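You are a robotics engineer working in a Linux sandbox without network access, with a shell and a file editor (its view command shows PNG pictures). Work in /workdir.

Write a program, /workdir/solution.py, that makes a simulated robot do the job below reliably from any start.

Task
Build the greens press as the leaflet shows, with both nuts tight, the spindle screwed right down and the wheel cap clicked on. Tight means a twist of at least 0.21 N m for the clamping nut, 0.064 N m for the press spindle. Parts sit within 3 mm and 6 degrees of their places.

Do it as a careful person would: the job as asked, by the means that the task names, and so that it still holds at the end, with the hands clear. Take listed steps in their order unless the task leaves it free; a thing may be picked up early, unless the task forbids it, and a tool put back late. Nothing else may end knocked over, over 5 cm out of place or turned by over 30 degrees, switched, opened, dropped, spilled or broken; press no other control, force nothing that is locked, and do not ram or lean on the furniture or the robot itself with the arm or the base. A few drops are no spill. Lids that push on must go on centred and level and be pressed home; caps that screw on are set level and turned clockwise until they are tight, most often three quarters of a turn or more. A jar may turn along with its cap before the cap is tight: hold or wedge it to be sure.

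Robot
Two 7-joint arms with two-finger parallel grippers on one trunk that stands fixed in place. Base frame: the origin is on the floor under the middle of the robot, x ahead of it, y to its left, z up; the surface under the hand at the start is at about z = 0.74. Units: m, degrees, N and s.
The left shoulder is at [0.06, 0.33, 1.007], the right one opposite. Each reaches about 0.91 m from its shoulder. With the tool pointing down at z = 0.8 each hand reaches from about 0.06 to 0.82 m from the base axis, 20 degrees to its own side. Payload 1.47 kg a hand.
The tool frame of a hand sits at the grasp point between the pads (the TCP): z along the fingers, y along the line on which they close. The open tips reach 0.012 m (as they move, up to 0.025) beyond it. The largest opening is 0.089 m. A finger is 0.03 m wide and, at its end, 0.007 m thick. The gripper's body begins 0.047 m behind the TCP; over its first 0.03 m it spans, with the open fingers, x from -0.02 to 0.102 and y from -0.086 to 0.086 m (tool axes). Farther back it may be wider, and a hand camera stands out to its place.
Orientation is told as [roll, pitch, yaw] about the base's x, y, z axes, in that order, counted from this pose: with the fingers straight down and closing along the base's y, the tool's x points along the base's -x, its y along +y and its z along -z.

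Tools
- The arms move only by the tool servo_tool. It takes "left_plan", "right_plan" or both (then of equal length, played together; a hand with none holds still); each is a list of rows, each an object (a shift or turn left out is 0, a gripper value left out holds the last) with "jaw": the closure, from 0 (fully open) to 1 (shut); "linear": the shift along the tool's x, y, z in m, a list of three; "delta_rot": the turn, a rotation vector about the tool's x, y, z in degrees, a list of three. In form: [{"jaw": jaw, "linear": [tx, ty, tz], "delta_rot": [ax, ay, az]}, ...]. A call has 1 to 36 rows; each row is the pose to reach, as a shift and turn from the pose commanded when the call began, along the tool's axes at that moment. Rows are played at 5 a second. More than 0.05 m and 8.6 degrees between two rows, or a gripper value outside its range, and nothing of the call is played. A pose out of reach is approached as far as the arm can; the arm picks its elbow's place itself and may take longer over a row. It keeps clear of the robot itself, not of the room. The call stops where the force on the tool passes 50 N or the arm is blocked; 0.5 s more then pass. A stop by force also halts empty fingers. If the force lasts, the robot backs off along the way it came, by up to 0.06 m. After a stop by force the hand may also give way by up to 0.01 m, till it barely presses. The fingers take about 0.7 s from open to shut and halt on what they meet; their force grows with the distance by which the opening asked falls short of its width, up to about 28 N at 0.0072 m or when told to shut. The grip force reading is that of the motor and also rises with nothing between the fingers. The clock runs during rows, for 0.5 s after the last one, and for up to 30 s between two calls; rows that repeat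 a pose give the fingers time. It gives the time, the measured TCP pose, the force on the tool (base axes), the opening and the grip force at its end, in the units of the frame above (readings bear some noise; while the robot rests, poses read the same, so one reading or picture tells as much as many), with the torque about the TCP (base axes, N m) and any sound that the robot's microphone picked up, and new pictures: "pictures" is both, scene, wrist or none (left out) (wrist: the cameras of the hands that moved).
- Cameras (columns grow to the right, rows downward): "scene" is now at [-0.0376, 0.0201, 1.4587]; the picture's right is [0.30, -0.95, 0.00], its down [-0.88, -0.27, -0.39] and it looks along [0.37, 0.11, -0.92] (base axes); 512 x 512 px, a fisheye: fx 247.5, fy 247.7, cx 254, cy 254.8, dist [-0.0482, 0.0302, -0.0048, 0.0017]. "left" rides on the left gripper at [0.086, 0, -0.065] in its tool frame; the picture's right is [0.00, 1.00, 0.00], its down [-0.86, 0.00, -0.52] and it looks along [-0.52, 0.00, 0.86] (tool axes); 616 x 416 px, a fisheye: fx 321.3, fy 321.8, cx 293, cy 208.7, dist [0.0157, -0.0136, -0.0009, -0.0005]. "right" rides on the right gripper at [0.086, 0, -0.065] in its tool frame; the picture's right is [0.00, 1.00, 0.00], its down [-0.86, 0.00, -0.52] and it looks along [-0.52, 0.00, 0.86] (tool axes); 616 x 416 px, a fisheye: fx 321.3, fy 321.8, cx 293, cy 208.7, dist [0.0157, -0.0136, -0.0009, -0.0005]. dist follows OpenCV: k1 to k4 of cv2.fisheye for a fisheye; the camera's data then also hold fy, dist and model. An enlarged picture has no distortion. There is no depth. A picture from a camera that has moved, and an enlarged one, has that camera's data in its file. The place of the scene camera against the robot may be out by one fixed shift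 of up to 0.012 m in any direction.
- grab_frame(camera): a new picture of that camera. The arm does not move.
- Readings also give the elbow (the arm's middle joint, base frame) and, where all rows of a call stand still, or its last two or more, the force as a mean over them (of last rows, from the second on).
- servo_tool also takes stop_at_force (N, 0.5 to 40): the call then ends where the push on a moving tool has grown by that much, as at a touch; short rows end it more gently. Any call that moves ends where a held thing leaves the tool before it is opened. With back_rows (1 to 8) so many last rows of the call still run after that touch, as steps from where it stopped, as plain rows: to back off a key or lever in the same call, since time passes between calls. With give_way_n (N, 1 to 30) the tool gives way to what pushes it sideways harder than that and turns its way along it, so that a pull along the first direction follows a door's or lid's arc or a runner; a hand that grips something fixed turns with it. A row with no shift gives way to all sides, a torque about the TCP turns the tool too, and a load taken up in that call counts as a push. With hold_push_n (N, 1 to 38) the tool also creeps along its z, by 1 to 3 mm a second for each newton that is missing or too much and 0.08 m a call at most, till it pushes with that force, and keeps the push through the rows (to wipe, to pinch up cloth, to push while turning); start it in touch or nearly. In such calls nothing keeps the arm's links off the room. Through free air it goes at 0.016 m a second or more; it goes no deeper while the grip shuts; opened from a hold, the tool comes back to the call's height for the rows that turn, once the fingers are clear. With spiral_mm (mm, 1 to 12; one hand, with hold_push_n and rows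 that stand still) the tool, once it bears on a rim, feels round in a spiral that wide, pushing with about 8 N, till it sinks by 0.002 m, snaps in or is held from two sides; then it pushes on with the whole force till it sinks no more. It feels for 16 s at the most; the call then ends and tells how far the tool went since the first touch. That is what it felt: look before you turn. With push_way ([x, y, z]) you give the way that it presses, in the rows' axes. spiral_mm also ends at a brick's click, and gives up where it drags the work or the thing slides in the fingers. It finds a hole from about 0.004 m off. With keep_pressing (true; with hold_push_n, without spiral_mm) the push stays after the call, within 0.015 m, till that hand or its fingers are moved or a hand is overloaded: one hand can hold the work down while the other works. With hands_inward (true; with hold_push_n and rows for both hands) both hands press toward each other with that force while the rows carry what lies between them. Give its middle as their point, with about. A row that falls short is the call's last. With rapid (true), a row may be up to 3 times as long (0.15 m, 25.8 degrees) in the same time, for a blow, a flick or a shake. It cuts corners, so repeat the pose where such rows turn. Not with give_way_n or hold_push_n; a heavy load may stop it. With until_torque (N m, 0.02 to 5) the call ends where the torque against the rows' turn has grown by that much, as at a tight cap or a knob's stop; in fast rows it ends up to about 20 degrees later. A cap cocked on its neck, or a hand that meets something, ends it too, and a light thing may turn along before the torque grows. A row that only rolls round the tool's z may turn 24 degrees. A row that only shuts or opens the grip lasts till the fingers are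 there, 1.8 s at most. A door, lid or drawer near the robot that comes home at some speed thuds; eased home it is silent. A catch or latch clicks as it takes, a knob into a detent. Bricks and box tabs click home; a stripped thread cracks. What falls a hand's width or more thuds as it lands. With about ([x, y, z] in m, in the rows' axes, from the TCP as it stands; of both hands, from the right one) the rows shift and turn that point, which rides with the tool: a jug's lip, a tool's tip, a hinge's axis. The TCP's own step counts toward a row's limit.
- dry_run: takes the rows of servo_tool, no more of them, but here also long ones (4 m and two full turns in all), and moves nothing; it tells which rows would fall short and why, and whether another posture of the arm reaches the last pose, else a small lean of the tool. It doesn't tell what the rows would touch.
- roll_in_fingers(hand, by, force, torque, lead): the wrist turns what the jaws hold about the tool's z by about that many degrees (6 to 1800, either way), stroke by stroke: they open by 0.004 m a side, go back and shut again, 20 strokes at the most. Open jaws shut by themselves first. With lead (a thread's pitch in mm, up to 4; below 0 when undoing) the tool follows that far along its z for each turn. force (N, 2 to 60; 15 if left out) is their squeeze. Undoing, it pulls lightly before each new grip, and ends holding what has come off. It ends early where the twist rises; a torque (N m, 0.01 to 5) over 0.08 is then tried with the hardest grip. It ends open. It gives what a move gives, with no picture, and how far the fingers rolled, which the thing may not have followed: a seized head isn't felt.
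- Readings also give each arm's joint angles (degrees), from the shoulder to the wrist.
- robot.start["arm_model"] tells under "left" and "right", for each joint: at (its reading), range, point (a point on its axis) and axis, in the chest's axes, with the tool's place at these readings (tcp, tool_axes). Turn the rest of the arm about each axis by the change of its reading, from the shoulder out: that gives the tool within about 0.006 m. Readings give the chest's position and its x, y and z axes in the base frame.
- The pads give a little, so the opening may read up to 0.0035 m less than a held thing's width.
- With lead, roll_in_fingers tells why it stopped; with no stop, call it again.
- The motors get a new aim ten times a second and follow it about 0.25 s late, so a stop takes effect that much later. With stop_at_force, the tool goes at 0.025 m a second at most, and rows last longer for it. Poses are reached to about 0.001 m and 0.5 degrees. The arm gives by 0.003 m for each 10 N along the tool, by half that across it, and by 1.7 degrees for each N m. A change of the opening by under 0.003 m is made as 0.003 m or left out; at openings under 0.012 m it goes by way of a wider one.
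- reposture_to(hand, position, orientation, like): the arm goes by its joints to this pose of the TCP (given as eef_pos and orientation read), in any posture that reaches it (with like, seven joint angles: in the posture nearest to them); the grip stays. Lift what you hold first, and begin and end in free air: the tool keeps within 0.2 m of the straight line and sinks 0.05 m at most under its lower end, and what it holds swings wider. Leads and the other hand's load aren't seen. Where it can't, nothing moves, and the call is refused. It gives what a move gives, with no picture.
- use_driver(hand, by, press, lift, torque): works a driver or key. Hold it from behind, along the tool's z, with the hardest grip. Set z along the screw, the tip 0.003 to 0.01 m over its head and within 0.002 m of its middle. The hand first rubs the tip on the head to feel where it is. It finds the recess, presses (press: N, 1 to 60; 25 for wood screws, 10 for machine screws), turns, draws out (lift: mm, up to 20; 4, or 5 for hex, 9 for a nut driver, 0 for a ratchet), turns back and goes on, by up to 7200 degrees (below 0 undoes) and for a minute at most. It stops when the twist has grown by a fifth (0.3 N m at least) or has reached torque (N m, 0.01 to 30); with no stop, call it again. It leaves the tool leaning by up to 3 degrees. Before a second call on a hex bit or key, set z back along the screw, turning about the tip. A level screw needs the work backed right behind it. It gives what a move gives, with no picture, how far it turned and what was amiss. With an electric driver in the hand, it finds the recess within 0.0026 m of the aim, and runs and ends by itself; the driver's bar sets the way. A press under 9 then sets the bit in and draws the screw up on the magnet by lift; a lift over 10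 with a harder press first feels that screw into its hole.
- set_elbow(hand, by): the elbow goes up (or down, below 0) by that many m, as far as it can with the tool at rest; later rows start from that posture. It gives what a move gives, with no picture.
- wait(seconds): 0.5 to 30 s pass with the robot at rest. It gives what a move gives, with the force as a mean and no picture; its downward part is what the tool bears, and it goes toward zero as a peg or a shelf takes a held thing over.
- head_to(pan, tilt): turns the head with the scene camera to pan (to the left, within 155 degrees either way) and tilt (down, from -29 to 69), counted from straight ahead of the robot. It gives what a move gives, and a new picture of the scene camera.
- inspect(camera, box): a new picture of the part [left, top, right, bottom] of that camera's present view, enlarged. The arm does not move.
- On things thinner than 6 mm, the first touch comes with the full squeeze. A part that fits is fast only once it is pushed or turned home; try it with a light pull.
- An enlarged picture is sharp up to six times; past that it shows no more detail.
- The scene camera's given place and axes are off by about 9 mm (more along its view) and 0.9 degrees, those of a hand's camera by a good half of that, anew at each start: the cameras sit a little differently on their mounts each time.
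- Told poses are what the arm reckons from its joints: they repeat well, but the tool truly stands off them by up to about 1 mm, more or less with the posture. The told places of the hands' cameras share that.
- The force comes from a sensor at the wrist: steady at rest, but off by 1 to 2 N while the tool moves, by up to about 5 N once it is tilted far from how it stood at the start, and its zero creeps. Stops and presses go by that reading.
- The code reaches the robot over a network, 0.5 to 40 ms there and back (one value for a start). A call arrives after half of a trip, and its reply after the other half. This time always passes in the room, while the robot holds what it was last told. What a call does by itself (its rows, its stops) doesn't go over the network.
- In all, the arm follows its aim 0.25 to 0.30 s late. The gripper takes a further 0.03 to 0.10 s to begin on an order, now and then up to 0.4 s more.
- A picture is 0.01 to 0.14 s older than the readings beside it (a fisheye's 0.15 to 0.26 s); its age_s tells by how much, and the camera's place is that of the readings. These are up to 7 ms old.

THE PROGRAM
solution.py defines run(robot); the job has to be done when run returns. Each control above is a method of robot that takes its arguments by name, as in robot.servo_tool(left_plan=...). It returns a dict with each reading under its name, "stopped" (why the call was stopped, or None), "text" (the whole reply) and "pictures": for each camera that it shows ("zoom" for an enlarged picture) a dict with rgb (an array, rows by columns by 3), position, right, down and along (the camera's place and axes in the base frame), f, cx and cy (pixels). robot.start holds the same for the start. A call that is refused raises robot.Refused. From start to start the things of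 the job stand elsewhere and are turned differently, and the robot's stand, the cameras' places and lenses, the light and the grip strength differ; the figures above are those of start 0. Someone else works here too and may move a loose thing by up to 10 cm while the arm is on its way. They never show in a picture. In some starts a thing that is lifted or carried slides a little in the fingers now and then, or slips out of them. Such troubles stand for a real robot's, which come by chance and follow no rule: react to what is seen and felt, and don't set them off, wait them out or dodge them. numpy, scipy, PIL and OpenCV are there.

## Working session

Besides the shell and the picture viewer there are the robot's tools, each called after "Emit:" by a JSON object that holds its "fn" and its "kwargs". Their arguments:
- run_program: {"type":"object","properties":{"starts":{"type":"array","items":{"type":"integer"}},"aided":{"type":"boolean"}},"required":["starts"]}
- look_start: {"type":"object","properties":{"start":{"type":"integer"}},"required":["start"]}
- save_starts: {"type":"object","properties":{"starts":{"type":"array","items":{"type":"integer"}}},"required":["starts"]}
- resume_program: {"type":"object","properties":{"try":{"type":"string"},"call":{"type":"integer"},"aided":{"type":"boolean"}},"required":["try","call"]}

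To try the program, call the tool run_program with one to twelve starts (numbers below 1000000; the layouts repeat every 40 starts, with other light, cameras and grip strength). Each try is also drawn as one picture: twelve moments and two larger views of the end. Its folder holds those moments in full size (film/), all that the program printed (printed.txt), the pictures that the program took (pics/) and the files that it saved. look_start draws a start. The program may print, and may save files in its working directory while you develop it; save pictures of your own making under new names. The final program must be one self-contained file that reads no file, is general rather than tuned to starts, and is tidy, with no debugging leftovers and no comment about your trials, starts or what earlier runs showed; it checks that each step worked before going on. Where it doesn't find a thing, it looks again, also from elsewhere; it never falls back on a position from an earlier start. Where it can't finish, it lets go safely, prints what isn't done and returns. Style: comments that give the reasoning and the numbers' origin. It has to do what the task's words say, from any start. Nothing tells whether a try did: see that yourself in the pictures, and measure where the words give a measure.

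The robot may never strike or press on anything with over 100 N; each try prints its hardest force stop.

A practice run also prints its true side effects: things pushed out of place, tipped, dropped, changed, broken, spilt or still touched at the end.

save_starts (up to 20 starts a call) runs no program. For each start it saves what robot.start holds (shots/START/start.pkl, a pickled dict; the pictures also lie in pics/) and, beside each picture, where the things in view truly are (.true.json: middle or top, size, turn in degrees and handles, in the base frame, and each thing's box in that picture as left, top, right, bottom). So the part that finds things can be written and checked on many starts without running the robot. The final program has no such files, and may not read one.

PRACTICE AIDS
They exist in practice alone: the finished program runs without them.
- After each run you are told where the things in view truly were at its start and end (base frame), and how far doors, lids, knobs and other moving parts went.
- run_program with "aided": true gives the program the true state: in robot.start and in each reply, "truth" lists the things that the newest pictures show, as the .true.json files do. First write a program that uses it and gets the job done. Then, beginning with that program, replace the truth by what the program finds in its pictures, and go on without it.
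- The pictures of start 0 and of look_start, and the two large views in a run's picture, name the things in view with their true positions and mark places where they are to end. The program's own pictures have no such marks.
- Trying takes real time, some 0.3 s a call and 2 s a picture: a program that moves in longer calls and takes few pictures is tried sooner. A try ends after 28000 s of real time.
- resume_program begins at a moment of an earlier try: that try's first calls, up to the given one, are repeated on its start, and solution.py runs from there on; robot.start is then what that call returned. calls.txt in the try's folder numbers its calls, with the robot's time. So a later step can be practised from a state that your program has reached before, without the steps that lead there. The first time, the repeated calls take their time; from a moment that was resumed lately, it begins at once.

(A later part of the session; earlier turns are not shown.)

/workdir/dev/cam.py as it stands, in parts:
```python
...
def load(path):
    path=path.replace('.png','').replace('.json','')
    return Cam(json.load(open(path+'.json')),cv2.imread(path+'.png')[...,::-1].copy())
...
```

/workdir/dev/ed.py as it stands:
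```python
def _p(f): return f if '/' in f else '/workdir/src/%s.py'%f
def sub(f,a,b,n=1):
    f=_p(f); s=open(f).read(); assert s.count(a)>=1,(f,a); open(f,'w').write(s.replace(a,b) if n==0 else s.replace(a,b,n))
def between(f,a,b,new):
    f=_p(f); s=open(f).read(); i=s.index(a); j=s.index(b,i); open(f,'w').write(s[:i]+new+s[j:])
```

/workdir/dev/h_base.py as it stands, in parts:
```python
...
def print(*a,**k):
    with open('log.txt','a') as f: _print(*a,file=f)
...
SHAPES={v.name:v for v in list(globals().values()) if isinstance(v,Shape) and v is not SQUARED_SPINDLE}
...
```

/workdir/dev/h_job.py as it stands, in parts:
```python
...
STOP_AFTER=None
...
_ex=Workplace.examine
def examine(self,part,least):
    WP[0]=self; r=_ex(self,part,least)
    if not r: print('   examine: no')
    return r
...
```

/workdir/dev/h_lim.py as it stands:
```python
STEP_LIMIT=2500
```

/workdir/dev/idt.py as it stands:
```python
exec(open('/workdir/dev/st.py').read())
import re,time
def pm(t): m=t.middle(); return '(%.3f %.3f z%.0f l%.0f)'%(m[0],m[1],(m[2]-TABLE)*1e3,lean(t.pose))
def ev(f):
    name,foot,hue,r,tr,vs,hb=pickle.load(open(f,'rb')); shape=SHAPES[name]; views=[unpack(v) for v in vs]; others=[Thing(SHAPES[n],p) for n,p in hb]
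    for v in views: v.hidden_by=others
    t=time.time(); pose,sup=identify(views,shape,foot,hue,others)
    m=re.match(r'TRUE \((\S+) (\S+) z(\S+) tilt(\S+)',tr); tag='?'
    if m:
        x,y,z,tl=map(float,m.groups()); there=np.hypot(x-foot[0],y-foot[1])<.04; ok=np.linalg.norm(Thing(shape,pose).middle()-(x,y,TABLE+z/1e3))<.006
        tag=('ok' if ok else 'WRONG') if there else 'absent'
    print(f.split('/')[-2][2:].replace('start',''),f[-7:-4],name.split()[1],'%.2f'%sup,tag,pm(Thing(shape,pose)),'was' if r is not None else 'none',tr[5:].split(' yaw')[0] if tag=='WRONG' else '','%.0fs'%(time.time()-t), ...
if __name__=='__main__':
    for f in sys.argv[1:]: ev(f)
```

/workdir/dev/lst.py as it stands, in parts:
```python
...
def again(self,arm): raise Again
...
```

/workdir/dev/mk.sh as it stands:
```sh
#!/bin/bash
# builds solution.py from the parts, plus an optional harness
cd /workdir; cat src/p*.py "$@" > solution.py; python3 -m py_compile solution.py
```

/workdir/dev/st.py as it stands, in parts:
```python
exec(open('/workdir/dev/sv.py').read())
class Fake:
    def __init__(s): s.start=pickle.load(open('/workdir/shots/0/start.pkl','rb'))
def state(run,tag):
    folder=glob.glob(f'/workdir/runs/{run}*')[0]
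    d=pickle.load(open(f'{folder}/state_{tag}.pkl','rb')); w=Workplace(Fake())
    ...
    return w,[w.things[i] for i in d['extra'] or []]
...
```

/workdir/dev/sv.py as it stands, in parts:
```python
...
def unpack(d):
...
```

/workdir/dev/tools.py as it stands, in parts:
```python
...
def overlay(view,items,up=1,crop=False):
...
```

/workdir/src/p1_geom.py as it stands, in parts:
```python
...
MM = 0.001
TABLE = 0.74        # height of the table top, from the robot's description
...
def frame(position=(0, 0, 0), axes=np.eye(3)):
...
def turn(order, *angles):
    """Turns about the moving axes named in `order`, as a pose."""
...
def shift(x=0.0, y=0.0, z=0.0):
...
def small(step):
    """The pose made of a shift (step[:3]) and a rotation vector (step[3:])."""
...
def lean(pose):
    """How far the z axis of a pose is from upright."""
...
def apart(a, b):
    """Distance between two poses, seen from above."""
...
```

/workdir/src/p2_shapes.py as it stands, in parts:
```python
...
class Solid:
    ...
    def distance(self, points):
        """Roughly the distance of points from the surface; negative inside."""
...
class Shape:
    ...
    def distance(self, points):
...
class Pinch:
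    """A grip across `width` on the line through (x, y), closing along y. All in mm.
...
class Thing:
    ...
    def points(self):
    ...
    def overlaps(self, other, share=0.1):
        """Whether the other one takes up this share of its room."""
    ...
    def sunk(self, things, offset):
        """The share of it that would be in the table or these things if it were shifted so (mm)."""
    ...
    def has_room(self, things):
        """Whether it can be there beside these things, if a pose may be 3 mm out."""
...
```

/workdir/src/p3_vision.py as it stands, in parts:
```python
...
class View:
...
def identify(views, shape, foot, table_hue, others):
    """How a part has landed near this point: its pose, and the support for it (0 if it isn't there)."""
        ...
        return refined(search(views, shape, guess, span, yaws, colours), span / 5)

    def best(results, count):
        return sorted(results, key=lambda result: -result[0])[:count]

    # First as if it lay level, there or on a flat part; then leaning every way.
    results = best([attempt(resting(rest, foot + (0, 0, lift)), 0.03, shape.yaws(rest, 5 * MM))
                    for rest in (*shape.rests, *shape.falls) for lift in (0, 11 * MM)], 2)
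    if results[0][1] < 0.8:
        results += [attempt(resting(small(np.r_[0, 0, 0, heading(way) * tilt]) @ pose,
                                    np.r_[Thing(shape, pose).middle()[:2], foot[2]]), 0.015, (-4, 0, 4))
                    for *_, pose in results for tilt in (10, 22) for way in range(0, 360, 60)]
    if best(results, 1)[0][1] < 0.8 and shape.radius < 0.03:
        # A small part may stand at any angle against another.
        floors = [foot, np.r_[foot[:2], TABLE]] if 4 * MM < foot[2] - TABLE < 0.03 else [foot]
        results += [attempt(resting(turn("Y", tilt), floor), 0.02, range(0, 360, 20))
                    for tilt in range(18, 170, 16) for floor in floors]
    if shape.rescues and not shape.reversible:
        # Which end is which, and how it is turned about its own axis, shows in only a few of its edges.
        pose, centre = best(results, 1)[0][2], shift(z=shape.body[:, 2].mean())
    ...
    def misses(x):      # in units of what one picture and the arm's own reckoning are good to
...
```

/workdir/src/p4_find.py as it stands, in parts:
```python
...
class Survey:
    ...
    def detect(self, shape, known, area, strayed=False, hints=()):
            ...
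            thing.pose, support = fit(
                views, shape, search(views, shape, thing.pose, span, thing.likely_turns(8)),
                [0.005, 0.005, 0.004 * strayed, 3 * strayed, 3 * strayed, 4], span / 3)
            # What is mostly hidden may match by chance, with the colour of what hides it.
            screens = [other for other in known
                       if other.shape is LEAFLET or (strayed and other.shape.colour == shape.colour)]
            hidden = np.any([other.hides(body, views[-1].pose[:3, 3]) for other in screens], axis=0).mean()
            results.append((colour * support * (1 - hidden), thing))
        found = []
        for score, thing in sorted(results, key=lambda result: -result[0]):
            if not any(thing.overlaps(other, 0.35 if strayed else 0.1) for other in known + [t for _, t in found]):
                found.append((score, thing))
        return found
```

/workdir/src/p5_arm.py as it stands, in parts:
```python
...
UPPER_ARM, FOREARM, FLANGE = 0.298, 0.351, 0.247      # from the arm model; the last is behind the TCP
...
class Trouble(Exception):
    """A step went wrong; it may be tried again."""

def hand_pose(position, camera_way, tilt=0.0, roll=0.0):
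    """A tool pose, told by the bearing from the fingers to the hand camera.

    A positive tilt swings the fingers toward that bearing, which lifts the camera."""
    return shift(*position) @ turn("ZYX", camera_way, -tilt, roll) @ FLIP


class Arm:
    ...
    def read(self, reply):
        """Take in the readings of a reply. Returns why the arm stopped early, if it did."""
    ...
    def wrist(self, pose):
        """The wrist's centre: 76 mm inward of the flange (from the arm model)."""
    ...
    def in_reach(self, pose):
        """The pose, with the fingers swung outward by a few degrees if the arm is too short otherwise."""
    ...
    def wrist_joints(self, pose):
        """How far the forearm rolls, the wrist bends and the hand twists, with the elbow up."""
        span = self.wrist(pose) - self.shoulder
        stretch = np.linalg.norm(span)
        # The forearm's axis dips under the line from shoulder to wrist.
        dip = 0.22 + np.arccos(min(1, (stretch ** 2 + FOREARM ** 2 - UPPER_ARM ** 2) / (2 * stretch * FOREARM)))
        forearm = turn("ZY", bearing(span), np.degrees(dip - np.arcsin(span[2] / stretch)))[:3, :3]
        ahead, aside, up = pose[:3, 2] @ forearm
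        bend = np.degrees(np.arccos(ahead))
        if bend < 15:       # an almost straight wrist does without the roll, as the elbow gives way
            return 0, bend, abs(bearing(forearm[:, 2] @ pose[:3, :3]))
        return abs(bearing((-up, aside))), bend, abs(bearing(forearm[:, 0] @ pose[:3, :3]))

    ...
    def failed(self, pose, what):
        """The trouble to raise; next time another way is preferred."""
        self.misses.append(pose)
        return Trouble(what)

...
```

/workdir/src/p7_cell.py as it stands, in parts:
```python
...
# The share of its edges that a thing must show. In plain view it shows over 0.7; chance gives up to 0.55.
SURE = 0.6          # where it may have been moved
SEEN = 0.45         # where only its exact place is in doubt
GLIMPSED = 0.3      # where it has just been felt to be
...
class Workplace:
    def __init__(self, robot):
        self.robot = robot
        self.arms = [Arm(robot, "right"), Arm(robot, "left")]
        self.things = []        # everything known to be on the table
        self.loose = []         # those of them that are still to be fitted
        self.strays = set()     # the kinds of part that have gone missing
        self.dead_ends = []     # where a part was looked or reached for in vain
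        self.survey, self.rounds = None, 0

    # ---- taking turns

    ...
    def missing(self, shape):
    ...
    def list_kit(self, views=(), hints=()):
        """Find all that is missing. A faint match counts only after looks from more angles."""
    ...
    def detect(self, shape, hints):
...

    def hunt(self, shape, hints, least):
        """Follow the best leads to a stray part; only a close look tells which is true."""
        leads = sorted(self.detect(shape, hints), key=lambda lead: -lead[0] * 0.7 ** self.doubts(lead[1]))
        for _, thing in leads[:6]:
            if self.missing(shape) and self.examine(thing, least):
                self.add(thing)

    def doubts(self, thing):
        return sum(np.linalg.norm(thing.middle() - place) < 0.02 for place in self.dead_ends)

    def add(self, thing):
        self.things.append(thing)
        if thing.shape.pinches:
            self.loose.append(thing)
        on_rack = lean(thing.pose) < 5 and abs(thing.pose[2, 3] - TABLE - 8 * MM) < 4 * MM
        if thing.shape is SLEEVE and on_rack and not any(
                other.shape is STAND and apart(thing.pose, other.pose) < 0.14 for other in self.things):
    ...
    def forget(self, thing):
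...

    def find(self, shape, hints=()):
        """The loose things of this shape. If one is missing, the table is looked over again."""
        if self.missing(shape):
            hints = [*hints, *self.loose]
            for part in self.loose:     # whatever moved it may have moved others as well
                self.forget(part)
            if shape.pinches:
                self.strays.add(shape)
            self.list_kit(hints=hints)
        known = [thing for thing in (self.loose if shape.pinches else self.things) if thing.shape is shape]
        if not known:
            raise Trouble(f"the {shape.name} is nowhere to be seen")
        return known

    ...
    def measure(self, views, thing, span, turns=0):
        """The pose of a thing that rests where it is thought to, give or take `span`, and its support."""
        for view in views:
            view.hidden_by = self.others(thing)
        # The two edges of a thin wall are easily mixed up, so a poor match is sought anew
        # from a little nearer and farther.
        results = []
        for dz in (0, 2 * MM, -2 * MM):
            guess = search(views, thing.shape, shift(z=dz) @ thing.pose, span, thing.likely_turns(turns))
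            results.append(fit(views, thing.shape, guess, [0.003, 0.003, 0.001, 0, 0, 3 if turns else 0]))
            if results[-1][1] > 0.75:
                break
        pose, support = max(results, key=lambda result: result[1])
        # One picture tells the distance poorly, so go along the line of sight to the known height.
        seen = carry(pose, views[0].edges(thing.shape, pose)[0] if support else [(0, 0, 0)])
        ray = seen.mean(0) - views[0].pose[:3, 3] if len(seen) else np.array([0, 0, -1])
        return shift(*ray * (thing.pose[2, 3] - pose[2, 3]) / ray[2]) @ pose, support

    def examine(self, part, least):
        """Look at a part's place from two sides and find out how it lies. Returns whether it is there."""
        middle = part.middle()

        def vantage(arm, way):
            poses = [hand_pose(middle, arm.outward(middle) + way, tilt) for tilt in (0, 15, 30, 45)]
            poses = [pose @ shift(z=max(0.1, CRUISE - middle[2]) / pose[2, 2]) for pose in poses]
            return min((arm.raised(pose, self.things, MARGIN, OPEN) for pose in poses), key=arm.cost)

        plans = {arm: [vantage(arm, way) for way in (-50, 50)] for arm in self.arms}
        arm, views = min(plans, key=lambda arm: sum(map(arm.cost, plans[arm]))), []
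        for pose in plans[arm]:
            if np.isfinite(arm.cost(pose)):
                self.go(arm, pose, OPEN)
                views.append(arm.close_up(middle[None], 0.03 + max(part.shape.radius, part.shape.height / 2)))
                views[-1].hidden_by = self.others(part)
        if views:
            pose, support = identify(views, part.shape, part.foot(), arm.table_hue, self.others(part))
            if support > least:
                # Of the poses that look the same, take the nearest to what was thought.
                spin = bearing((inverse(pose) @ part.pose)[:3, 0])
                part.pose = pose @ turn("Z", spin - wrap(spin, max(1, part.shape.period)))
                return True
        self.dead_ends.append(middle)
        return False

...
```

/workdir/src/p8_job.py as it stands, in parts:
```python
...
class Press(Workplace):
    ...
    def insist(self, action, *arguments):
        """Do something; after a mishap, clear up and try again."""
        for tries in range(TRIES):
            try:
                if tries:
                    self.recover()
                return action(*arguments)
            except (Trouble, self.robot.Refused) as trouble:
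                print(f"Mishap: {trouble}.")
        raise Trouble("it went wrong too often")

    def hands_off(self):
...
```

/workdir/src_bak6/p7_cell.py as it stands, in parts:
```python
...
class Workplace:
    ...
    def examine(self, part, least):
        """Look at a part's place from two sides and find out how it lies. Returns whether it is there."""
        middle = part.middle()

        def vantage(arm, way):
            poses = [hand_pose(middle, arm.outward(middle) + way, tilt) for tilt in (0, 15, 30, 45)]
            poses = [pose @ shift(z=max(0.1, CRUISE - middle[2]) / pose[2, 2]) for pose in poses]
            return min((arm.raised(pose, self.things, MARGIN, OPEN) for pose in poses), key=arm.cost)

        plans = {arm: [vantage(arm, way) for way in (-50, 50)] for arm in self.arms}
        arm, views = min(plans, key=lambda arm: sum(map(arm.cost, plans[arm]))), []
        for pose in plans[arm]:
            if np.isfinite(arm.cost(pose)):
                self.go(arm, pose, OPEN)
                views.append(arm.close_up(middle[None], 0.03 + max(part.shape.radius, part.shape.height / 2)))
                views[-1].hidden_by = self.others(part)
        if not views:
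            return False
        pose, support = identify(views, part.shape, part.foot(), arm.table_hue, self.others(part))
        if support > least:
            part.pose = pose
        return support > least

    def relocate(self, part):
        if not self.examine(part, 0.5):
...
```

```bash
cd /workdir; cat > dev/idv.py <<'E'
exec(open('/workdir/dev/st.py').read())
ims=[]
for f in sys.argv[1:]:
    name,foot,hue,r,tr,vs,hb=pickle.load(open(f,'rb')); shape=SHAPES[name]; views=[unpack(v) for v in vs]; others=[Thing(SHAPES[n],p) for n,p in hb]
    for v in views: v.hidden_by=others
    pose,sup=identify(views,shape,foot,hue,others); print(f,sup,pose[:3,3],lean(pose),tr)
    for v in views:
        im=overlay(v,[(shape,pose)]); im=cv2.resize(im,None,fx=500/max(im.shape[:2]),fy=500/max(im.shape[:2]),interpolation=cv2.INTER_AREA); ims.append(np.pad(im,((0,500-im.shape[0]),(0,500-im.shape[1]),(0,0))))
cv2.imwrite('/tmp/v.png',np.hstack([np.vstack(ims[i:i+2]) for i in range(0,len(ims),2)])[...,::-1])
E
python3 dev/idv.py runs/046_start300/exam100.pkl runs/042_start212/exam038.pkl runs/043_start255/exam025.pkl
```

```text
runs/046_start300/exam100.pkl 0.6308040770101925 [0.4864 0.1356 0.7467] 80.0 
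runs/042_start212/exam038.pkl 0.47079037800687284 [0.6795 0.5641 0.7576] 85.13027027313947 
runs/043_start255/exam025.pkl 0.4645550527903469 [0.5648 0.3148 0.74  ] 0.0 TRUE (0.567 0.313 z37 tilt6 yaw51.0)
```

View /tmp/v.png

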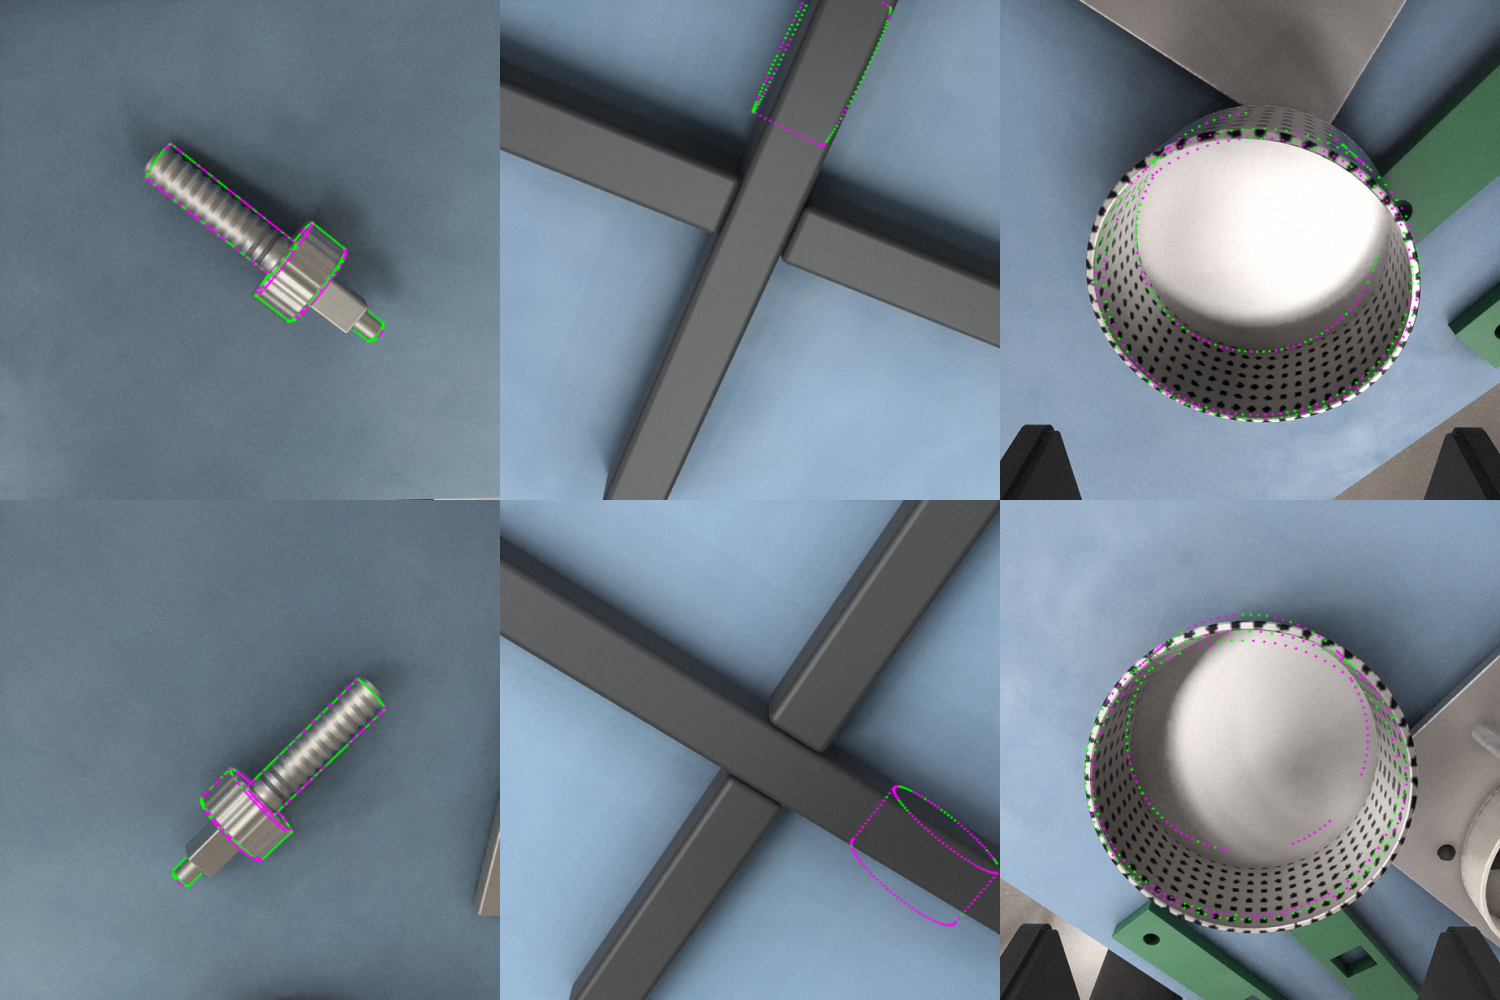

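```bash
cd /workdir; cp src/p3_vision.py /tmp/p3.keep; cat > /tmp/e.py <<'E'
exec(open('/workdir/dev/ed.py').read())
sub('p3_vision','''                    for *_, pose in results for tilt in (10, 22) for way in range(0, 360, 60)]''','''                    for *_, pose in results for tilt in tilts for way in range(0, 360, 60)]''')
sub('p3_vision','''    if results[0][1] < 0.8:
''','''    if results[0][1] < 0.8:
        tilts = (5, 10, 22) if shape.radius > 0.04 else (10, 22)
''')
E
python3 /tmp/e.py; grep -n "cup\|dish\|plate\|wheel\|beam\|trivet" /tmp/new.txt | cut -d: -f1 > /tmp/ln; for n in $(cat /tmp/ln); do sed -n ${n}p /tmp/fl3; done > /tmp/fl4; for n in $(cat /tmp/ln); do sed -n ${n}p /tmp/new.txt; done > /tmp/old4.txt; split -n l/2 /tmp/fl4 /tmp/fl4_;  ( python3 dev/idt.py $(cat /tmp/fl4_aa) > /tmp/a0.txt & python3 dev/idt.py $(cat /tmp/fl4_ab) > /tmp/a1.txt; wait ); cat /tmp/a0.txt /tmp/a1.txt > /tmp/new4.txt; paste -d'|' <(cut -c1-62 /tmp/old4.txt) <(cut -d' ' -f4- /tmp/new4.txt | cut -c1-50)
```

```text
5_257 005 wheel 0.84 ok (0.496 -0.118 z9 l0) was  8s|0.84 ok (0.496 -0.118 z9 l0) was  9s
5_257 011 wheel 0.76 ok (0.512 0.008 z50 l90) was  14s|0.76 ok (0.512 0.008 z50 l90) was  18s
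5_257 013 wheel 0.78 ok (0.512 0.007 z50 l90) was  13s|0.78 ok (0.512 0.007 z50 l90) was  18s
5_257 018 wheel 0.73 ok (0.511 -0.001 z50 l90) was  14s|0.64 WRONG (0.518 -0.001 z50 l90) was (0.511 -0.00
5_257 021 wheel 0.74 ok (0.512 -0.001 z50 l90) was  15s|0.74 ok (0.512 -0.001 z50 l90) was  19s
5_257 030 wheel 0.79 ok (0.511 -0.001 z50 l90) was  14s|0.79 ok (0.511 -0.001 z50 l90) was  17s
5_257 042 wheel 0.80 ok (0.511 -0.001 z50 l90) was  14s|0.80 ok (0.511 -0.001 z50 l90) was  16s
5_257 045 wheel 0.68 ok (0.542 -0.120 z9 l180) was  13s|0.70 ok (0.542 -0.120 z9 l180) was  16s
5_257 051 wheel 0.88 ok (0.730 -0.186 z30 l27) was  13s|0.88 ok (0.730 -0.186 z30 l27) was  16s
5_257 055 wheel 0.68 ok (0.439 -0.137 z9 l0) was  13s|0.69 ok (0.439 -0.137 z9 l0) was  16s
1_205 004 wheel 0.88 ok (0.511 -0.017 z9 l0) was  7s|0.88 ok (0.511 -0.017 z9 l0) was  7s
1_212 003 wheel 0.27 absent (0.510 -0.120 z20 l158) none  14s|0.27 absent (0.510 -0.120 z20 l158) none  16s
1_212 005 wheel 0.85 ok (0.498 -0.118 z9 l0) was  7s|0.85 ok (0.498 -0.118 z9 l0) was  7s
2_205 004 wheel 0.70 ok (0.506 -0.108 z50 l90) none  13s|0.70 ok (0.506 -0.108 z50 l90) none  15s
2_205 192 plate 0.72 ok (0.537 0.004 z32 l126) was  7s|0.72 ok (0.537 0.004 z32 l126) was  8s
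3_241 025 cup 0.82 ok (0.649 0.234 z56 l0) was  1s|0.82 ok (0.649 0.234 z56 l0) was  1s
3_243 021 plate 0.95 ok (0.609 -0.091 z37 l0) was  3s|0.95 ok (0.609 -0.091 z37 l0) was  3s
3_243 112 wheel 0.88 ok (0.440 -0.088 z9 l0) was  8s|0.88 ok (0.440 -0.088 z9 l0) was  9s
3_243 116 wheel 0.91 ok (0.479 -0.022 z14 l7) was  10s|0.91 ok (0.479 -0.022 z14 l7) was  11s
3_250 077 beam 0.46 WRONG (0.671 0.124 z149 l0) was (0.671 0.1|0.46 WRONG (0.671 0.124 z149 l0) was (0.671 0.128 
3_250 081 beam 0.72 ok (0.569 0.137 z10 l0) was  9s|0.72 ok (0.569 0.137 z8 l3) was  13s
3_250 085 beam 0.42 WRONG (0.673 0.123 z157 l4) none (0.671 0.|0.43 WRONG (0.672 0.122 z155 l5) none (0.671 0.128
3_250 087 beam 0.98 ok (0.568 0.137 z11 l15) was  4s|0.98 ok (0.568 0.137 z11 l15) was  4s
3_250 091 beam 0.90 ok (0.569 0.137 z11 l16) was  4s|0.90 ok (0.569 0.137 z11 l16) was  5s
3_250 095 beam 0.71 ok (0.569 0.137 z10 l0) was  9s|0.72 ok (0.569 0.137 z9 l3) was  13s
3_251 034 plate 0.89 ok (0.637 -0.065 z37 l0) was  3s|0.89 ok (0.637 -0.065 z37 l0) was  3s
3_255 010 trivet 0.78 ok (0.572 0.603 z6 l0) was  4s|0.78 ok (0.572 0.603 z6 l0) was  6s
3_255 023 cup 0.33 absent (0.700 0.141 z66 l10) none  6s|0.33 absent (0.691 0.140 z59 l5) none  8s
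3_255 025 cup 0.46 WRONG (0.565 0.315 z30 l0) was (0.567 0.313|0.83 ok (0.567 0.313 z37 l6) was  7s
```

```bash
cd /workdir; cat > /tmp/e.py <<'E'
exec(open('/workdir/dev/ed.py').read())
sub('p3_vision','tilts = (5, 10, 22) if shape.radius > 0.04 else (10, 22)','tilts = (5, 10, 22) if shape.radius > 0.06 else (10, 22)')
sub('p5_arm','''def hand_pose(''','''class Hindrance(Trouble):
    """The hand didn't get where it was sent; something may have been moved into its way."""


def hand_pose(''')
sub('p5_arm','''        self.misses.append(pose)
        return Trouble(what)''','''        self.misses.append(pose)
        return Hindrance(what)''')
sub('p7_cell','''SURE = 0.6          # where it may have been moved
''','''PLAIN = 0.75        # so that there is no need to look any further
SURE = 0.6          # where it may have been moved
''')
sub('p7_cell','''        self.survey, self.rounds = None, 0
''','''        self.survey, self.rounds = None, 0
        self.outdated = False   # whether there are signs that things have been moved since the survey
''')
between('p7_cell','    def hunt(','    def doubts(','''    def hunt(self, shape, hints, least):
        """Follow the best leads to a stray part; only a close look tells which is true."""
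        leads = self.detect(shape, hints)
        # Dead ends make way for new leads, but the two best are always worth another look.
        leads[2:] = sorted(leads[2:], key=lambda lead: -lead[0] * 0.7 ** self.doubts(lead[1]))
        matches = []
        for _, thing in leads[:7]:
            if sum(support > PLAIN for support, _ in matches) < self.missing(shape):
                support = self.examine(thing, least) * 0.93 ** self.doubts(thing)
                rivals = [match for match in matches if match[1].overlaps(thing, 0.35)]
                if support > max([least] + [rival[0] for rival in rivals]):
                    matches = [match for match in matches if match not in rivals] + [(support, thing)]
        for _, thing in sorted(matches, key=lambda match: -match[0])[:self.missing(shape)]:
            self.add(thing)

''')
between('p7_cell','    def find(','        known = [thing for thing in (self.loose','''    def find(self, shape, hints=()):
        """The loose things of this shape. If anything is amiss, the table is looked over again."""
        if self.missing(shape) or self.outdated:
            if self.missing(shape) and shape.pinches:
                self.strays.add(shape)
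            hints, self.outdated = [*hints, *self.loose], False
            for part in self.loose:     # whatever moved one thing may have moved others as well
                self.forget(part)
            self.list_kit(hints=hints)
''')
sub('p7_cell','''            if results[-1][1] > 0.75:''','''            if results[-1][1] > PLAIN:''')
sub('p7_cell','''        """Look at a part's place from two sides and find out how it lies. Returns whether it is there."""
        middle = part.middle()
''','''        """Look at a part's place from two sides and find out how it lies.

        Returns the support for that, or 0 if it isn't there. Each new try looks from other sides."""
        middle, swing = part.middle(), (0, 40, -40)[self.doubts(part) % 3]
''')
sub('p7_cell','for way in (-50, 50)] for arm','for way in (swing - 50, swing + 50)] for arm')
sub('p7_cell','''                return True
        self.dead_ends.append(middle)
        return False''','''                return support
        self.dead_ends.append(middle)
        return 0''')
sub('p8_job','''                print(f"Mishap: {trouble}.")
''','''                print(f"Mishap: {trouble}.")
                self.outdated |= isinstance(trouble, Hindrance)
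''')
E
python3 /tmp/e.py; sed -n '/def hunt/,/def add/p' src/p7_cell.py; grep -n "insist" src/p8_job.py
```

```text
    def hunt(self, shape, hints, least):
        """Follow the best leads to a stray part; only a close look tells which is true."""
        leads = self.detect(shape, hints)
        # Dead ends make way for new leads, but the two best are always worth another look.
        leads[2:] = sorted(leads[2:], key=lambda lead: -lead[0] * 0.7 ** self.doubts(lead[1]))
        matches = []
        for _, thing in leads[:7]:
            if sum(support > PLAIN for support, _ in matches) < self.missing(shape):
                support = self.examine(thing, least) * 0.93 ** self.doubts(thing)
                rivals = [match for match in matches if match[1].overlaps(thing, 0.35)]
                if support > max([least] + [rival[0] for rival in rivals]):
                    matches = [match for match in matches if match not in rivals] + [(support, thing)]
        for _, thing in sorted(matches, key=lambda match: -match[0])[:self.missing(shape)]:
            self.add(thing)

    def doubts(self, thing):
        return sum(np.linalg.norm(thing.middle() - place) < 0.02 for place in self.dead_ends)

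    def add(self, thing):
182:    def insist(self, action, *arguments):
203:        press.insist(press.take_stock)
205:            press.insist(press.fit_part, steps[0])
211:        press.insist(press.hands_off)
```

```bash
cd /workdir; awk 'length>110 {print FILENAME":"FNR": "length": "$0}' src/p*.py; cat src/p*.py | head -5; python3 -m pyflakes --version 2>/dev/null; python3 -c "import pycodestyle" 
```

```text
src/p2_shapes.py:176: 114:     return [Pinch(thickness, radius - 10, 8, base=shift(z=middle * MM) @ turn("XZ", 90, way)) for way in (0, 180)]
src/p2_shapes.py:187: 111:     return {"falls": [side, head, *falls], "rescues": rescues + [Pinch(width, 1.5, 5, every=every, base=head)]}
src/p2_shapes.py:286: 113:         return (np.min([points[:, 2] - TABLE] + [thing.distance(points) for thing in things], axis=0) < 0).mean()
src/p2_shapes.py:291: 112:         return any(self.sunk(near, offset) < 0.015 for offset in product((0, -3, 3), (0, -3, 3), (0, 1, 4, -2)))
src/p3_vision.py:242: 111:         possible = own.mean() > 0.4 and len(own) > 0.4 * len(shape.body) * len(views) and part.has_room(others)
src/p4_find.py:158: 115:             if not any(thing.overlaps(other, 0.35 if strayed else 0.1) for other in known + [t for _, t in found]):
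src/p5_arm.py:78: 114:         leaned = (frame(pose[:3, 3], (small(np.r_[0, 0, 0, axis * angle]) @ pose)[:3, :3]) for angle in range(10))
src/p5_arm.py:86: 112:         dip = 0.22 + np.arccos(min(1, (stretch ** 2 + FOREARM ** 2 - UPPER_ARM ** 2) / (2 * stretch * FOREARM)))
src/p5_arm.py:113: 115:         return sum(apart(pose, miss) < 15 * MM and np.abs(pose - miss)[:3, :3].max() < 0.5 for miss in self.misses)
src/p5_arm.py:185: 118:             path = [self.pose, *(self.in_reach(shift(z=z - pose[2, 3]) @ pose) for z, pose in zip(level, path)), goal]
src/p7_cell.py:351: 116:         raise arm.failed(goal, f"the {part.shape.name} sticks {(arm.pose - goal)[2, 3] / MM:.0f} mm above its seat")
import math
from itertools import product

import cv2
import numpy as npTraceback (most recent call last):
  File "<string>", line 1, in <module>
    import pycodestyle
ModuleNotFoundError: No module named 'pycodestyle'
```

```bash
cd /workdir; cat > /tmp/e.py <<'E'
exec(open('/workdir/dev/ed.py').read())
sub('p2_shapes','''    return [Pinch(thickness, radius - 10, 8, base=shift(z=middle * MM) @ turn("XZ", 90, way)) for way in (0, 180)]''',
'''    return [Pinch(thickness, radius - 10, 8, base=shift(z=middle * MM) @ turn("XZ", 90, way))
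            for way in (0, 180)]''')
sub('p2_shapes','''    return {"falls": [side, head, *falls], "rescues": rescues + [Pinch(width, 1.5, 5, every=every, base=head)]}''',
'''    rescues.append(Pinch(width, 1.5, 5, every=every, base=head))
    return {"falls": [side, head, *falls], "rescues": rescues}''')
sub('p2_shapes','''        return (np.min([points[:, 2] - TABLE] + [thing.distance(points) for thing in things], axis=0) < 0).mean()''',
'''        gaps = [points[:, 2] - TABLE] + [thing.distance(points) for thing in things]
        return (np.min(gaps, axis=0) < 0).mean()''')
sub('p2_shapes','''        return any(self.sunk(near, offset) < 0.015 for offset in product((0, -3, 3), (0, -3, 3), (0, 1, 4, -2)))''',
'''        offsets = product((0, -3, 3), (0, -3, 3), (0, 1, 4, -2))
        return any(self.sunk(near, offset) < 0.015 for offset in offsets)''')
sub('p3_vision','''        possible = own.mean() > 0.4 and len(own) > 0.4 * len(shape.body) * len(views) and part.has_room(others)''',
'''        in_sight = len(own) / len(shape.body) / len(views)
        possible = own.mean() > 0.4 and in_sight > 0.4 and part.has_room(others)''')
sub('p4_find','''        found = []
        for score, thing in sorted(results, key=lambda result: -result[0]):
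            if not any(thing.overlaps(other, 0.35 if strayed else 0.1) for other in known + [t for _, t in found]):
                found.append((score, thing))
''','''        found, taken = [], list(known)
        for score, thing in sorted(results, key=lambda result: -result[0]):
            if not any(thing.overlaps(other, 0.35 if strayed else 0.1) for other in taken):
                found.append((score, thing))
                taken.append(thing)
''')
sub('p5_arm','''        leaned = (frame(pose[:3, 3], (small(np.r_[0, 0, 0, axis * angle]) @ pose)[:3, :3]) for angle in range(10))''',
'''        leaned = (frame(pose[:3, 3], (small(np.r_[0, 0, 0, axis * angle]) @ pose)[:3, :3])
                  for angle in range(10))''')
sub('p5_arm','''        # The forearm's axis dips under the line from shoulder to wrist.
        dip = 0.22 + np.arccos(min(1, (stretch ** 2 + FOREARM ** 2 - UPPER_ARM ** 2) / (2 * stretch * FOREARM)))''',
'''        # The forearm's axis dips under the line from shoulder to wrist: by the law of cosines,
        # and by 0.22 rad more since the elbow is offset from that axis.
        cosine = (stretch ** 2 + FOREARM ** 2 - UPPER_ARM ** 2) / (2 * stretch * FOREARM)
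        dip = 0.22 + np.arccos(min(1, cosine))''')
sub('p5_arm','''        return sum(apart(pose, miss) < 15 * MM and np.abs(pose - miss)[:3, :3].max() < 0.5 for miss in self.misses)''',
'''        return sum(apart(pose, miss) < 15 * MM and np.abs(pose - miss)[:3, :3].max() < 0.5
                   for miss in self.misses)''')
sub('p5_arm','''            path = [self.pose, *(self.in_reach(shift(z=z - pose[2, 3]) @ pose) for z, pose in zip(level, path)), goal]
''','''            path = [self.in_reach(shift(z=z - pose[2, 3]) @ pose) for z, pose in zip(level, path)]
            path = [self.pose, *path, goal]
''')
sub('p7_cell','''        raise arm.failed(goal, f"the {part.shape.name} sticks {(arm.pose - goal)[2, 3] / MM:.0f} mm above its seat")''',
'''        gap = arm.pose[2, 3] - goal[2, 3]
        raise arm.failed(goal, f"the {part.shape.name} sticks {gap / MM:.0f} mm above its seat")''')
sub('p1_geom','''import math
''','''"""Builds the greens press.

Each part has a measured model. The hand cameras are calibrated on the parts themselves; the parts
are then found by their colours and placed by fitting the models' edges to the pictures. The left
hand fits them in the leaflet's order, and the right hand brings those that it can't reach. Every
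step is checked by sight, touch or sound. After a mishap the table is looked over again, a part that
has fallen is stood up, and the step is tried anew.
"""
import math
''')
E
python3 /tmp/e.py; awk 'length>110' src/p*.py; dev/mk.sh dev/h_base.py dev/h_job.py dev/h_lim.py; sed -i 's/^def examine(self,part,least):/def examine(self,part,least):/' dev/h_job.py; grep -n "STATE s \|STATE 6 \|STATE 14 " runs/046_start30{0,2,9}/log.txt
```

```text
runs/046_start300/log.txt:27:STATE s call 82
runs/046_start300/log.txt:102:STATE 6 call 258
runs/046_start300/log.txt:219:STATE 14 call 525
runs/046_start302/log.txt:26:STATE s call 78
runs/046_start302/log.txt:103:STATE 6 call 271
runs/046_start302/log.txt:236:STATE 14 call 573
runs/046_start309/log.txt:28:STATE s call 110
runs/046_start309/log.txt:112:STATE 6 call 324
```

```bash
cd /workdir; cat > /tmp/h_r.py <<'E'
RESUME=('046_start309','6'); STOP_AFTER=7
E
dev/mk.sh dev/h_base.py dev/h_job.py dev/h_lim.py /tmp/h_r.py; sed -n 320,326p runs/046_start309/calls.txt | cut -c1-150
```

```text
320 556.3 s servo_tool
321 557.3 s servo_tool
322 558.5 s servo_tool
323 559.5 s wait
324 559.5 s grab_frame
325 563.6 s servo_tool
326 564.7 s wait
```

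Emit:
{"fn": "resume_program", "kwargs": {"try": "046_start309", "call": 324}}

```text
start 309: the program ran to its end; ended at 673 s after 52 calls; force stops 0; side effects: none; picture: runs/047_start309/film.png
truly, at the start (base frame, m): press stand middle [0.652, 0.083, 0.83], turned -90.0 degrees; drip dish middle [0.592, 0.338, 0.754], turned -84.0 degrees; cross trivet middle [0.457, 0.559, 0.746], turned 2.0 degrees; strainer cup middle [0.423, 0.335, 0.77], turned -87.0 degrees; press plate middle [0.626, -0.131, 0.777], turned -92.0 degrees; long sleeve middle [0.768, 0.512, 0.803], turned -51.0 degrees; cross beam middle [0.387, 0.094, 0.746], turned -88.0 degrees; short spacer middle [0.369, -0.285, 0.748], turned -42.0 degrees; thick washer middle [0.429, -0.277, 0.744], turned -168.0 degrees; long sleeve middle [0.803, 0.469, 0.803], turned -51.0 degrees; cross beam middle [0.512, 0.112, 0.746], turned -96.0 degrees; short spacer middle [0.409, -0.23, 0.748], turned -139.0 degrees; thick washer middle [0.755, -0.177, 0.744], turned 70.0 degrees; square bush middle [0.586, -0.387, 0.753], turned -92.0 degrees; hand wheel middle [0.45, -0.12, 0.749], turned 99.0 degrees; clamping nut middle [0.551, -0.227, 0.748], turned -179.0 degrees
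truly, at the end (base frame, m): press stand middle [0.652, 0.083, 0.83], turned -90.0 degrees; drip dish middle [0.653, 0.084, 0.764], turned -115.0 degrees; strainer cup middle [0.653, 0.084, 0.796], turned -163.0 degrees; press plate middle [0.652, 0.083, 0.807], turned -77.0 degrees; long sleeve middle [0.651, -0.021, 0.805], turned -81.0 degrees; cross beam middle [0.387, 0.094, 0.746], turned -88.0 degrees; short spacer middle [0.369, -0.285, 0.748], turned -42.0 degrees; thick washer middle [0.429, -0.277, 0.744], turned -168.0 degrees; long sleeve middle [0.651, 0.188, 0.805], turned -96.0 degrees; cross beam middle [0.652, 0.084, 0.866], turned -90.0 degrees; short spacer middle [0.652, 0.189, 0.88], turned -154.0 degrees; thick washer middle [0.755, -0.177, 0.744], turned 70.0 degrees; square bush middle [0.586, -0.387, 0.753], turned -92.0 degrees; hand wheel middle [0.476, -0.201, 0.749], turned 98.0 degrees; clamping nut middle [0.551, -0.227, 0.748], turned -179.0 degrees; clamping nut middle [0.499, -0.326, 0.748], turned 8.0 degrees
TROUBLE the fingers didn't get hold of the short spacer
calls 376 t423 jmax [ 68.  54.  55. 141.  28.  84.  70.]
```

```bash
cd /workdir; ls runs | tail -3; grep -v "STATE\|Mishap" runs/047_start309/log.txt | cut -c1-170
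```

```text
046_start310
046_start311
047_start309
=== step 7 short spacer t314 call 324
 pick short spacer left (0.409 -0.229 z8 lean0 b0) [-60.   0.  -0.] w22 roomy t314 call 324
  o1 sight spacer [-0.6 -0.6 0.0|0.0 0.0 0.0] 0.89
   #329 servo l {'stop_at_force': 5} z36.1 F [0.2, 0.0, 1.4] w 0.0376 stopped in row 7 (left hand): FORCE;  
TROUBLE the fingers didn't get hold of the short spacer
=== step 7 short spacer t322 call 333
  found cross beam (array([0.388, 0.094, 0.74 ]), 0, 92) 0.86
  found hand wheel (array([ 0.477, -0.201,  0.74 ]), 0, 8) 0.93 0.10 0.06
  found square bush (array([ 0.587, -0.387,  0.74 ]), 0, -1) 0.75 0.13 0.11
  found clamping nut (array([ 0.552, -0.228,  0.74 ]), 0, 32) 0.86 0.73 0.08
  found clamping nut (array([ 0.5  , -0.326,  0.74 ]), 0, 37) 0.73 0.08 0.05
  found thick washer (array([ 0.757, -0.177,  0.74 ]), 0, 0) 0.77 0.74 0.13
  found thick washer (array([ 0.43 , -0.277,  0.74 ]), 0, 0) 0.74 0.13 0.13
  found wheel cap (array([ 0.444, -0.033,  0.74 ]), 0, 0) 0.83 0.24 0.20
  found press spindle (array([ 0.573, -0.318,  0.747]), 80, 27) 0.61 0.45 0.31
  found short spacer (array([ 0.41 , -0.231,  0.74 ]), 0, 0) 0.72 0.70 0.15
  found short spacer (array([ 0.37 , -0.285,  0.74 ]), 0, 0) 0.70 0.15 0.15
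 pick short spacer left (0.410 -0.231 z8 lean0 b0) [ 0.  0. -0.] w22 roomy t387 call 356
  o2 sight spacer [-0.5 0.1 0.0|0.0 0.0 0.0] 0.90
  o3 take spacer [-0.9 0.2 0.0|-0.0 -0.0 -0.0] 0.92
  o4 feel_load spacer [0.7 -0.2 0.0|-0.0 0.0 0.0] 0.77
  o5 aim_at stand [0.5 -0.3 0.0|0.0 0.0 0.0] 0.85
  o6 let_go spacer [0.1 0.6 0.0|0.0 0.0 0.0] 0.95
  off [0.1 0.1 0.0|-0.0 -0.0 -105.0]
calls 376 t423 jmax [ 68.  54.  55. 141.  28.  84.  70.]
```

```bash
cd /workdir; dev/mk.sh dev/h_base.py dev/h_job.py dev/h_lim.py; tail -3 solution.py; free -g | head -2
```

```text
    except Exception: say(traceback.format_exc())
    say('calls',robot.n,'t%.0f'%(time.time()-T0),'jmax',robot.jmax.round()); pickle.dump(LOOKS,open('looks.pkl','wb'))
STEP_LIMIT=2500
               total        used        free      shared  buff/cache   available
Mem:               3           0           3           0           0           3
```

Emit:
{"fn": "run_program", "kwargs": {"starts": [320,321,322,323,324,325,326,327,328,329,330,331]}}

```text
start 320: the simulator could not run this start; take another

start 321: the simulator could not run this start; take another

start 322: the simulator could not run this start; take another

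start 323: the simulator could not run this start; take another

start 324: the simulator could not run this start; take another

start 325: the simulator could not run this start; take another

start 326: the simulator could not run this start; take another

start 327: the simulator could not run this start; take another

start 328: the simulator could not run this start; take another

start 329: the simulator could not run this start; take another

start 330: the simulator could not run this start; take another

start 331: the simulator could not run this start; take another
```

```bash
cd /workdir; uptime; free -m | head -2; ls -d runs/048* 2>/dev/null; for d in runs/048*; do echo "$d: $(ls $d | wc -l) files; $(tail -1 $d/log.txt 2>/dev/null | cut -c1-120)"; done; ps aux --sort=-rss | head -6 | cut -c1-160; df -h /workdir /tmp | tail -2
```

```text
 13:10:10 up 1 day,  5:29,  0 users,  load average: 0.07, 0.02, 0.00
               total        used        free      shared  buff/cache   available
Mem:            3984         324        3725          13         116        3659
runs/048_start320
runs/048_start321
runs/048_start322
runs/048_start323
runs/048_start324
runs/048_start325
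runs/048_start326
runs/048_start327
runs/048_start328
runs/048_start329
runs/048_start330
runs/048_start331
runs/048_start320: 122 files; calls 534 t4402 jmax [143.  92. 169. 155.  91. 119. 175.]
runs/048_start321: 114 files; calls 504 t4387 jmax [ 93.  86. 112. 146.  92. 112. 176.]
runs/048_start322: 108 files;  pick press spindle right (0.823 -0.286 z15 lean80 b-70) [110. -10. -15.] w32 roomy t4406 call 486
runs/048_start323: 131 files; calls 529 t4387 jmax [101.  65.  68. 156.  55.  96. 150.]
runs/048_start324: 108 files; calls 461 t4386 jmax [ 96.  89. 116. 152.  88. 116. 175.]
runs/048_start325: 108 files; calls 458 t4389 jmax [ 77.  75.  51. 154.  45.  82. 161.]
runs/048_start326: 113 files;  pick press spindle right (0.713 -0.204 z47 lean0 b0) [15.  0. -0.] w32 roomy t4400 call 523
runs/048_start327: 120 files; calls 541 t4401 jmax [115.  75. 132. 138.  48.  88. 160.]
runs/048_start328: 110 files;   top clamping nut 0.6 (seat 168.0)
runs/048_start329: 113 files; calls 493 t4428 jmax [ 94.  70.  69. 156.  58.  86. 160.]
runs/048_start330: 121 files; calls 546 t4386 jmax [ 76.  57.  54. 138.  45.  87. 162.]
runs/048_start331: 108 files; calls 476 t4372 jmax [ 89.  67.  54. 152.  46.  83. 158.]
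USER       PID %CPU %MEM    VSZ   RSS TTY      STAT START   TIME COMMAND
root         1  0.3  0.3  67464 14828 ?        S<Ll Dec30   5:50 /process_api --firecracker-init --addr 0.0.0.0:2024 --max-ws-buffer-size 32768 --block-local-co
agent    32198  0.0  0.1   7112  4236 ?        R    13:10   0:00 ps aux --sort=-rss
agent      450  0.0  0.0   6216  3428 ?        Ss   Dec30   0:00 bash /dev/fd/3
agent    32200  0.0  0.0   7696  3428 ?        S    13:10   0:00 cut -c1-160
/dev/vda        252G   16G   66G  20% /
/dev/vda        252G   16G   66G  20% /
```

```bash
cd /workdir; for d in runs/048*; do echo "== $d $(grep '=== step' $d/log.txt | tail -1) | $(stat -c %y $d/log.txt | cut -c12-19)"; grep "TROUBLE\|Error\|TIMEOUT" $d/log.txt | cut -c1-150; done; tail -25 runs/048_start320/log.txt | cut -c1-200; ls runs/048_start320 | grep -v "^o\|state"; cat runs/048_start320/printed.txt | tail -5
```

```text
== runs/048_start320 === step 15 press spindle t1572 call 503 | 10:42:27
STEP TIMEOUT
== runs/048_start321 === step 15 press spindle t1868 call 504 | 10:42:27
STEP TIMEOUT
== runs/048_start322 === step 15 press spindle t2599 call 486 | 10:42:56
== runs/048_start323 === step 10 cross beam t1588 call 507 | 10:42:26
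TROUBLE the cross beam didn't come along: stopped in row 5 (left hand): the held thing left the tool; the commanded pose is now the measured one
TROUBLE the fingers didn't get hold of the square bush
TROUBLE the square bush has slipped out
STEP TIMEOUT
== runs/048_start324 === step 15 press spindle t1611 call 457 | 10:42:25
STEP TIMEOUT
== runs/048_start325 === step 15 press spindle t1606 call 458 | 10:42:45
STEP TIMEOUT
== runs/048_start326 === step 15 press spindle t1936 call 523 | 10:42:26
TROUBLE the fingers didn't get hold of the press plate
== runs/048_start327 === step 15 press spindle t1747 call 541 | 10:42:27
STEP TIMEOUT
== runs/048_start328 === step 14 clamping nut t1456 call 437 | 10:04:25
== runs/048_start329 === step 15 press spindle t1600 call 482 | 10:42:54
STEP TIMEOUT
== runs/048_start330 === step 14 clamping nut t1480 call 507 | 10:42:26
STEP TIMEOUT
== runs/048_start331 === step 14 clamping nut t1336 call 434 | 10:42:26
STEP TIMEOUT
   #483 servo l {'stop_at_force': 10} z198.5 F [-0.8, -0.3, -0.8] w 0.0475 left SHORT: row 5 (row 5: joint 7 at its end (1 is at the shoulder); short by 0.0 m and 4.0 degrees) [-16.6, 91.9, 118.5, 92.
   #484 roll_ l {'by': 1800, 'force': 15, 'torque': 0.3, 'lead': 1.25} z193.5 F [-1.2, -0.4, -0.4] w 0.0467 fingers rolled: 880.0 | strokes: 6 
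   #485 servo l {'stop_at_force': 10} z193.3 F [-1.2, -0.6, -0.1] w 0.0467 left SHORT: row 4 (row 4: joint 7 at its end (1 is at the shoulder); short by 0.002 m and 7.0 degrees) [-18.5, 89.9, 115.5, 9
   #486 roll_ l {'by': 1800, 'force': 15, 'torque': 0.3, 'lead': 1.25} z191.5 F [-0.8, -0.6, 0.0] w 0.0475 fingers rolled: 199.0 | strokes: 4 | stopped: the twist at the wrist rose to the torque asked
   #491 servo l {'stop_at_force': 5} z209.7 F [-1.3, -0.7, 0.7] w 0.0 stopped in row 15 (left hand): FORCE;  
  top clamping nut 0.9 (seat 168.0)
  o91 screw_down nut [-1.2 0.1 0.0|0.0 0.0 18.8] 0.95
   #498 roll_ l {'by': 1800, 'force': 15, 'torque': 0.3, 'lead': 1.25} z195.2 F [-0.9, -0.9, -0.2] w 0.0456 fingers rolled: 1.0 | strokes: 2 | stopped: the twist at the wrist rose to the torque asked 
   #502 servo l {'stop_at_force': 5} z210.3 F [-1.3, -0.3, 0.2] w 0.0 stopped in row 15 (left hand): FORCE;  
  top clamping nut 1.5 (seat 168.0)
STATE 14 call 503
=== step 15 press spindle t1572 call 503
 pick press spindle right (0.645 -0.307 z15 lean80 b115) [120.  -9.  15.] w32 roomy t1576 call 503
  o92 sight spindle [-2.4 -3.7 0.0|0.0 0.0 -1.7] 0.84
  o93 take spindle [-0.4 -0.1 0.0|0.0 -0.0 0.1] 0.85
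 set down (0.493 -0.060 z0 lean0 b135) [151.  70.  -0.] 
   #515 servo r {'stop_at_force': 5} z67.0 F [2.1, 1.7, 0.5] w 0.0308 stopped in row 13 (right hand): FORCE;  
  o94 let_go spindle [-0.5 0.9 0.0|-0.0 -0.0 -0.0] 0.83
 pick press spindle left (0.492 -0.059 z47 lean0 b135) [-45.   0.  -0.] w32 roomy t1609 call 520
  o95 sight spindle [1.2 0.1 0.0|-0.0 -0.0 -0.0] 0.83
  o96 take spindle [-0.9 0.4 0.0|0.0 0.0 0.0] 0.71
  o97 feel_load spindle [0.1 0.0 0.0|0.0 0.0 0.0] 0.64
  o98 aim_at bush [0.2 0.1 0.0|0.0 0.0 0.0] 0.71
STEP TIMEOUT
calls 534 t4402 jmax [143.  92. 169. 155.  91. 119. 175.]
log.txt
looks.pkl
pics
printed.txt
solution.py
survey.pkl
survey0.pkl
survey1.pkl
STEP TIMEOUT
calls 534 t4402 jmax [143.  92. 169. 155.  91. 119. 175.]
```

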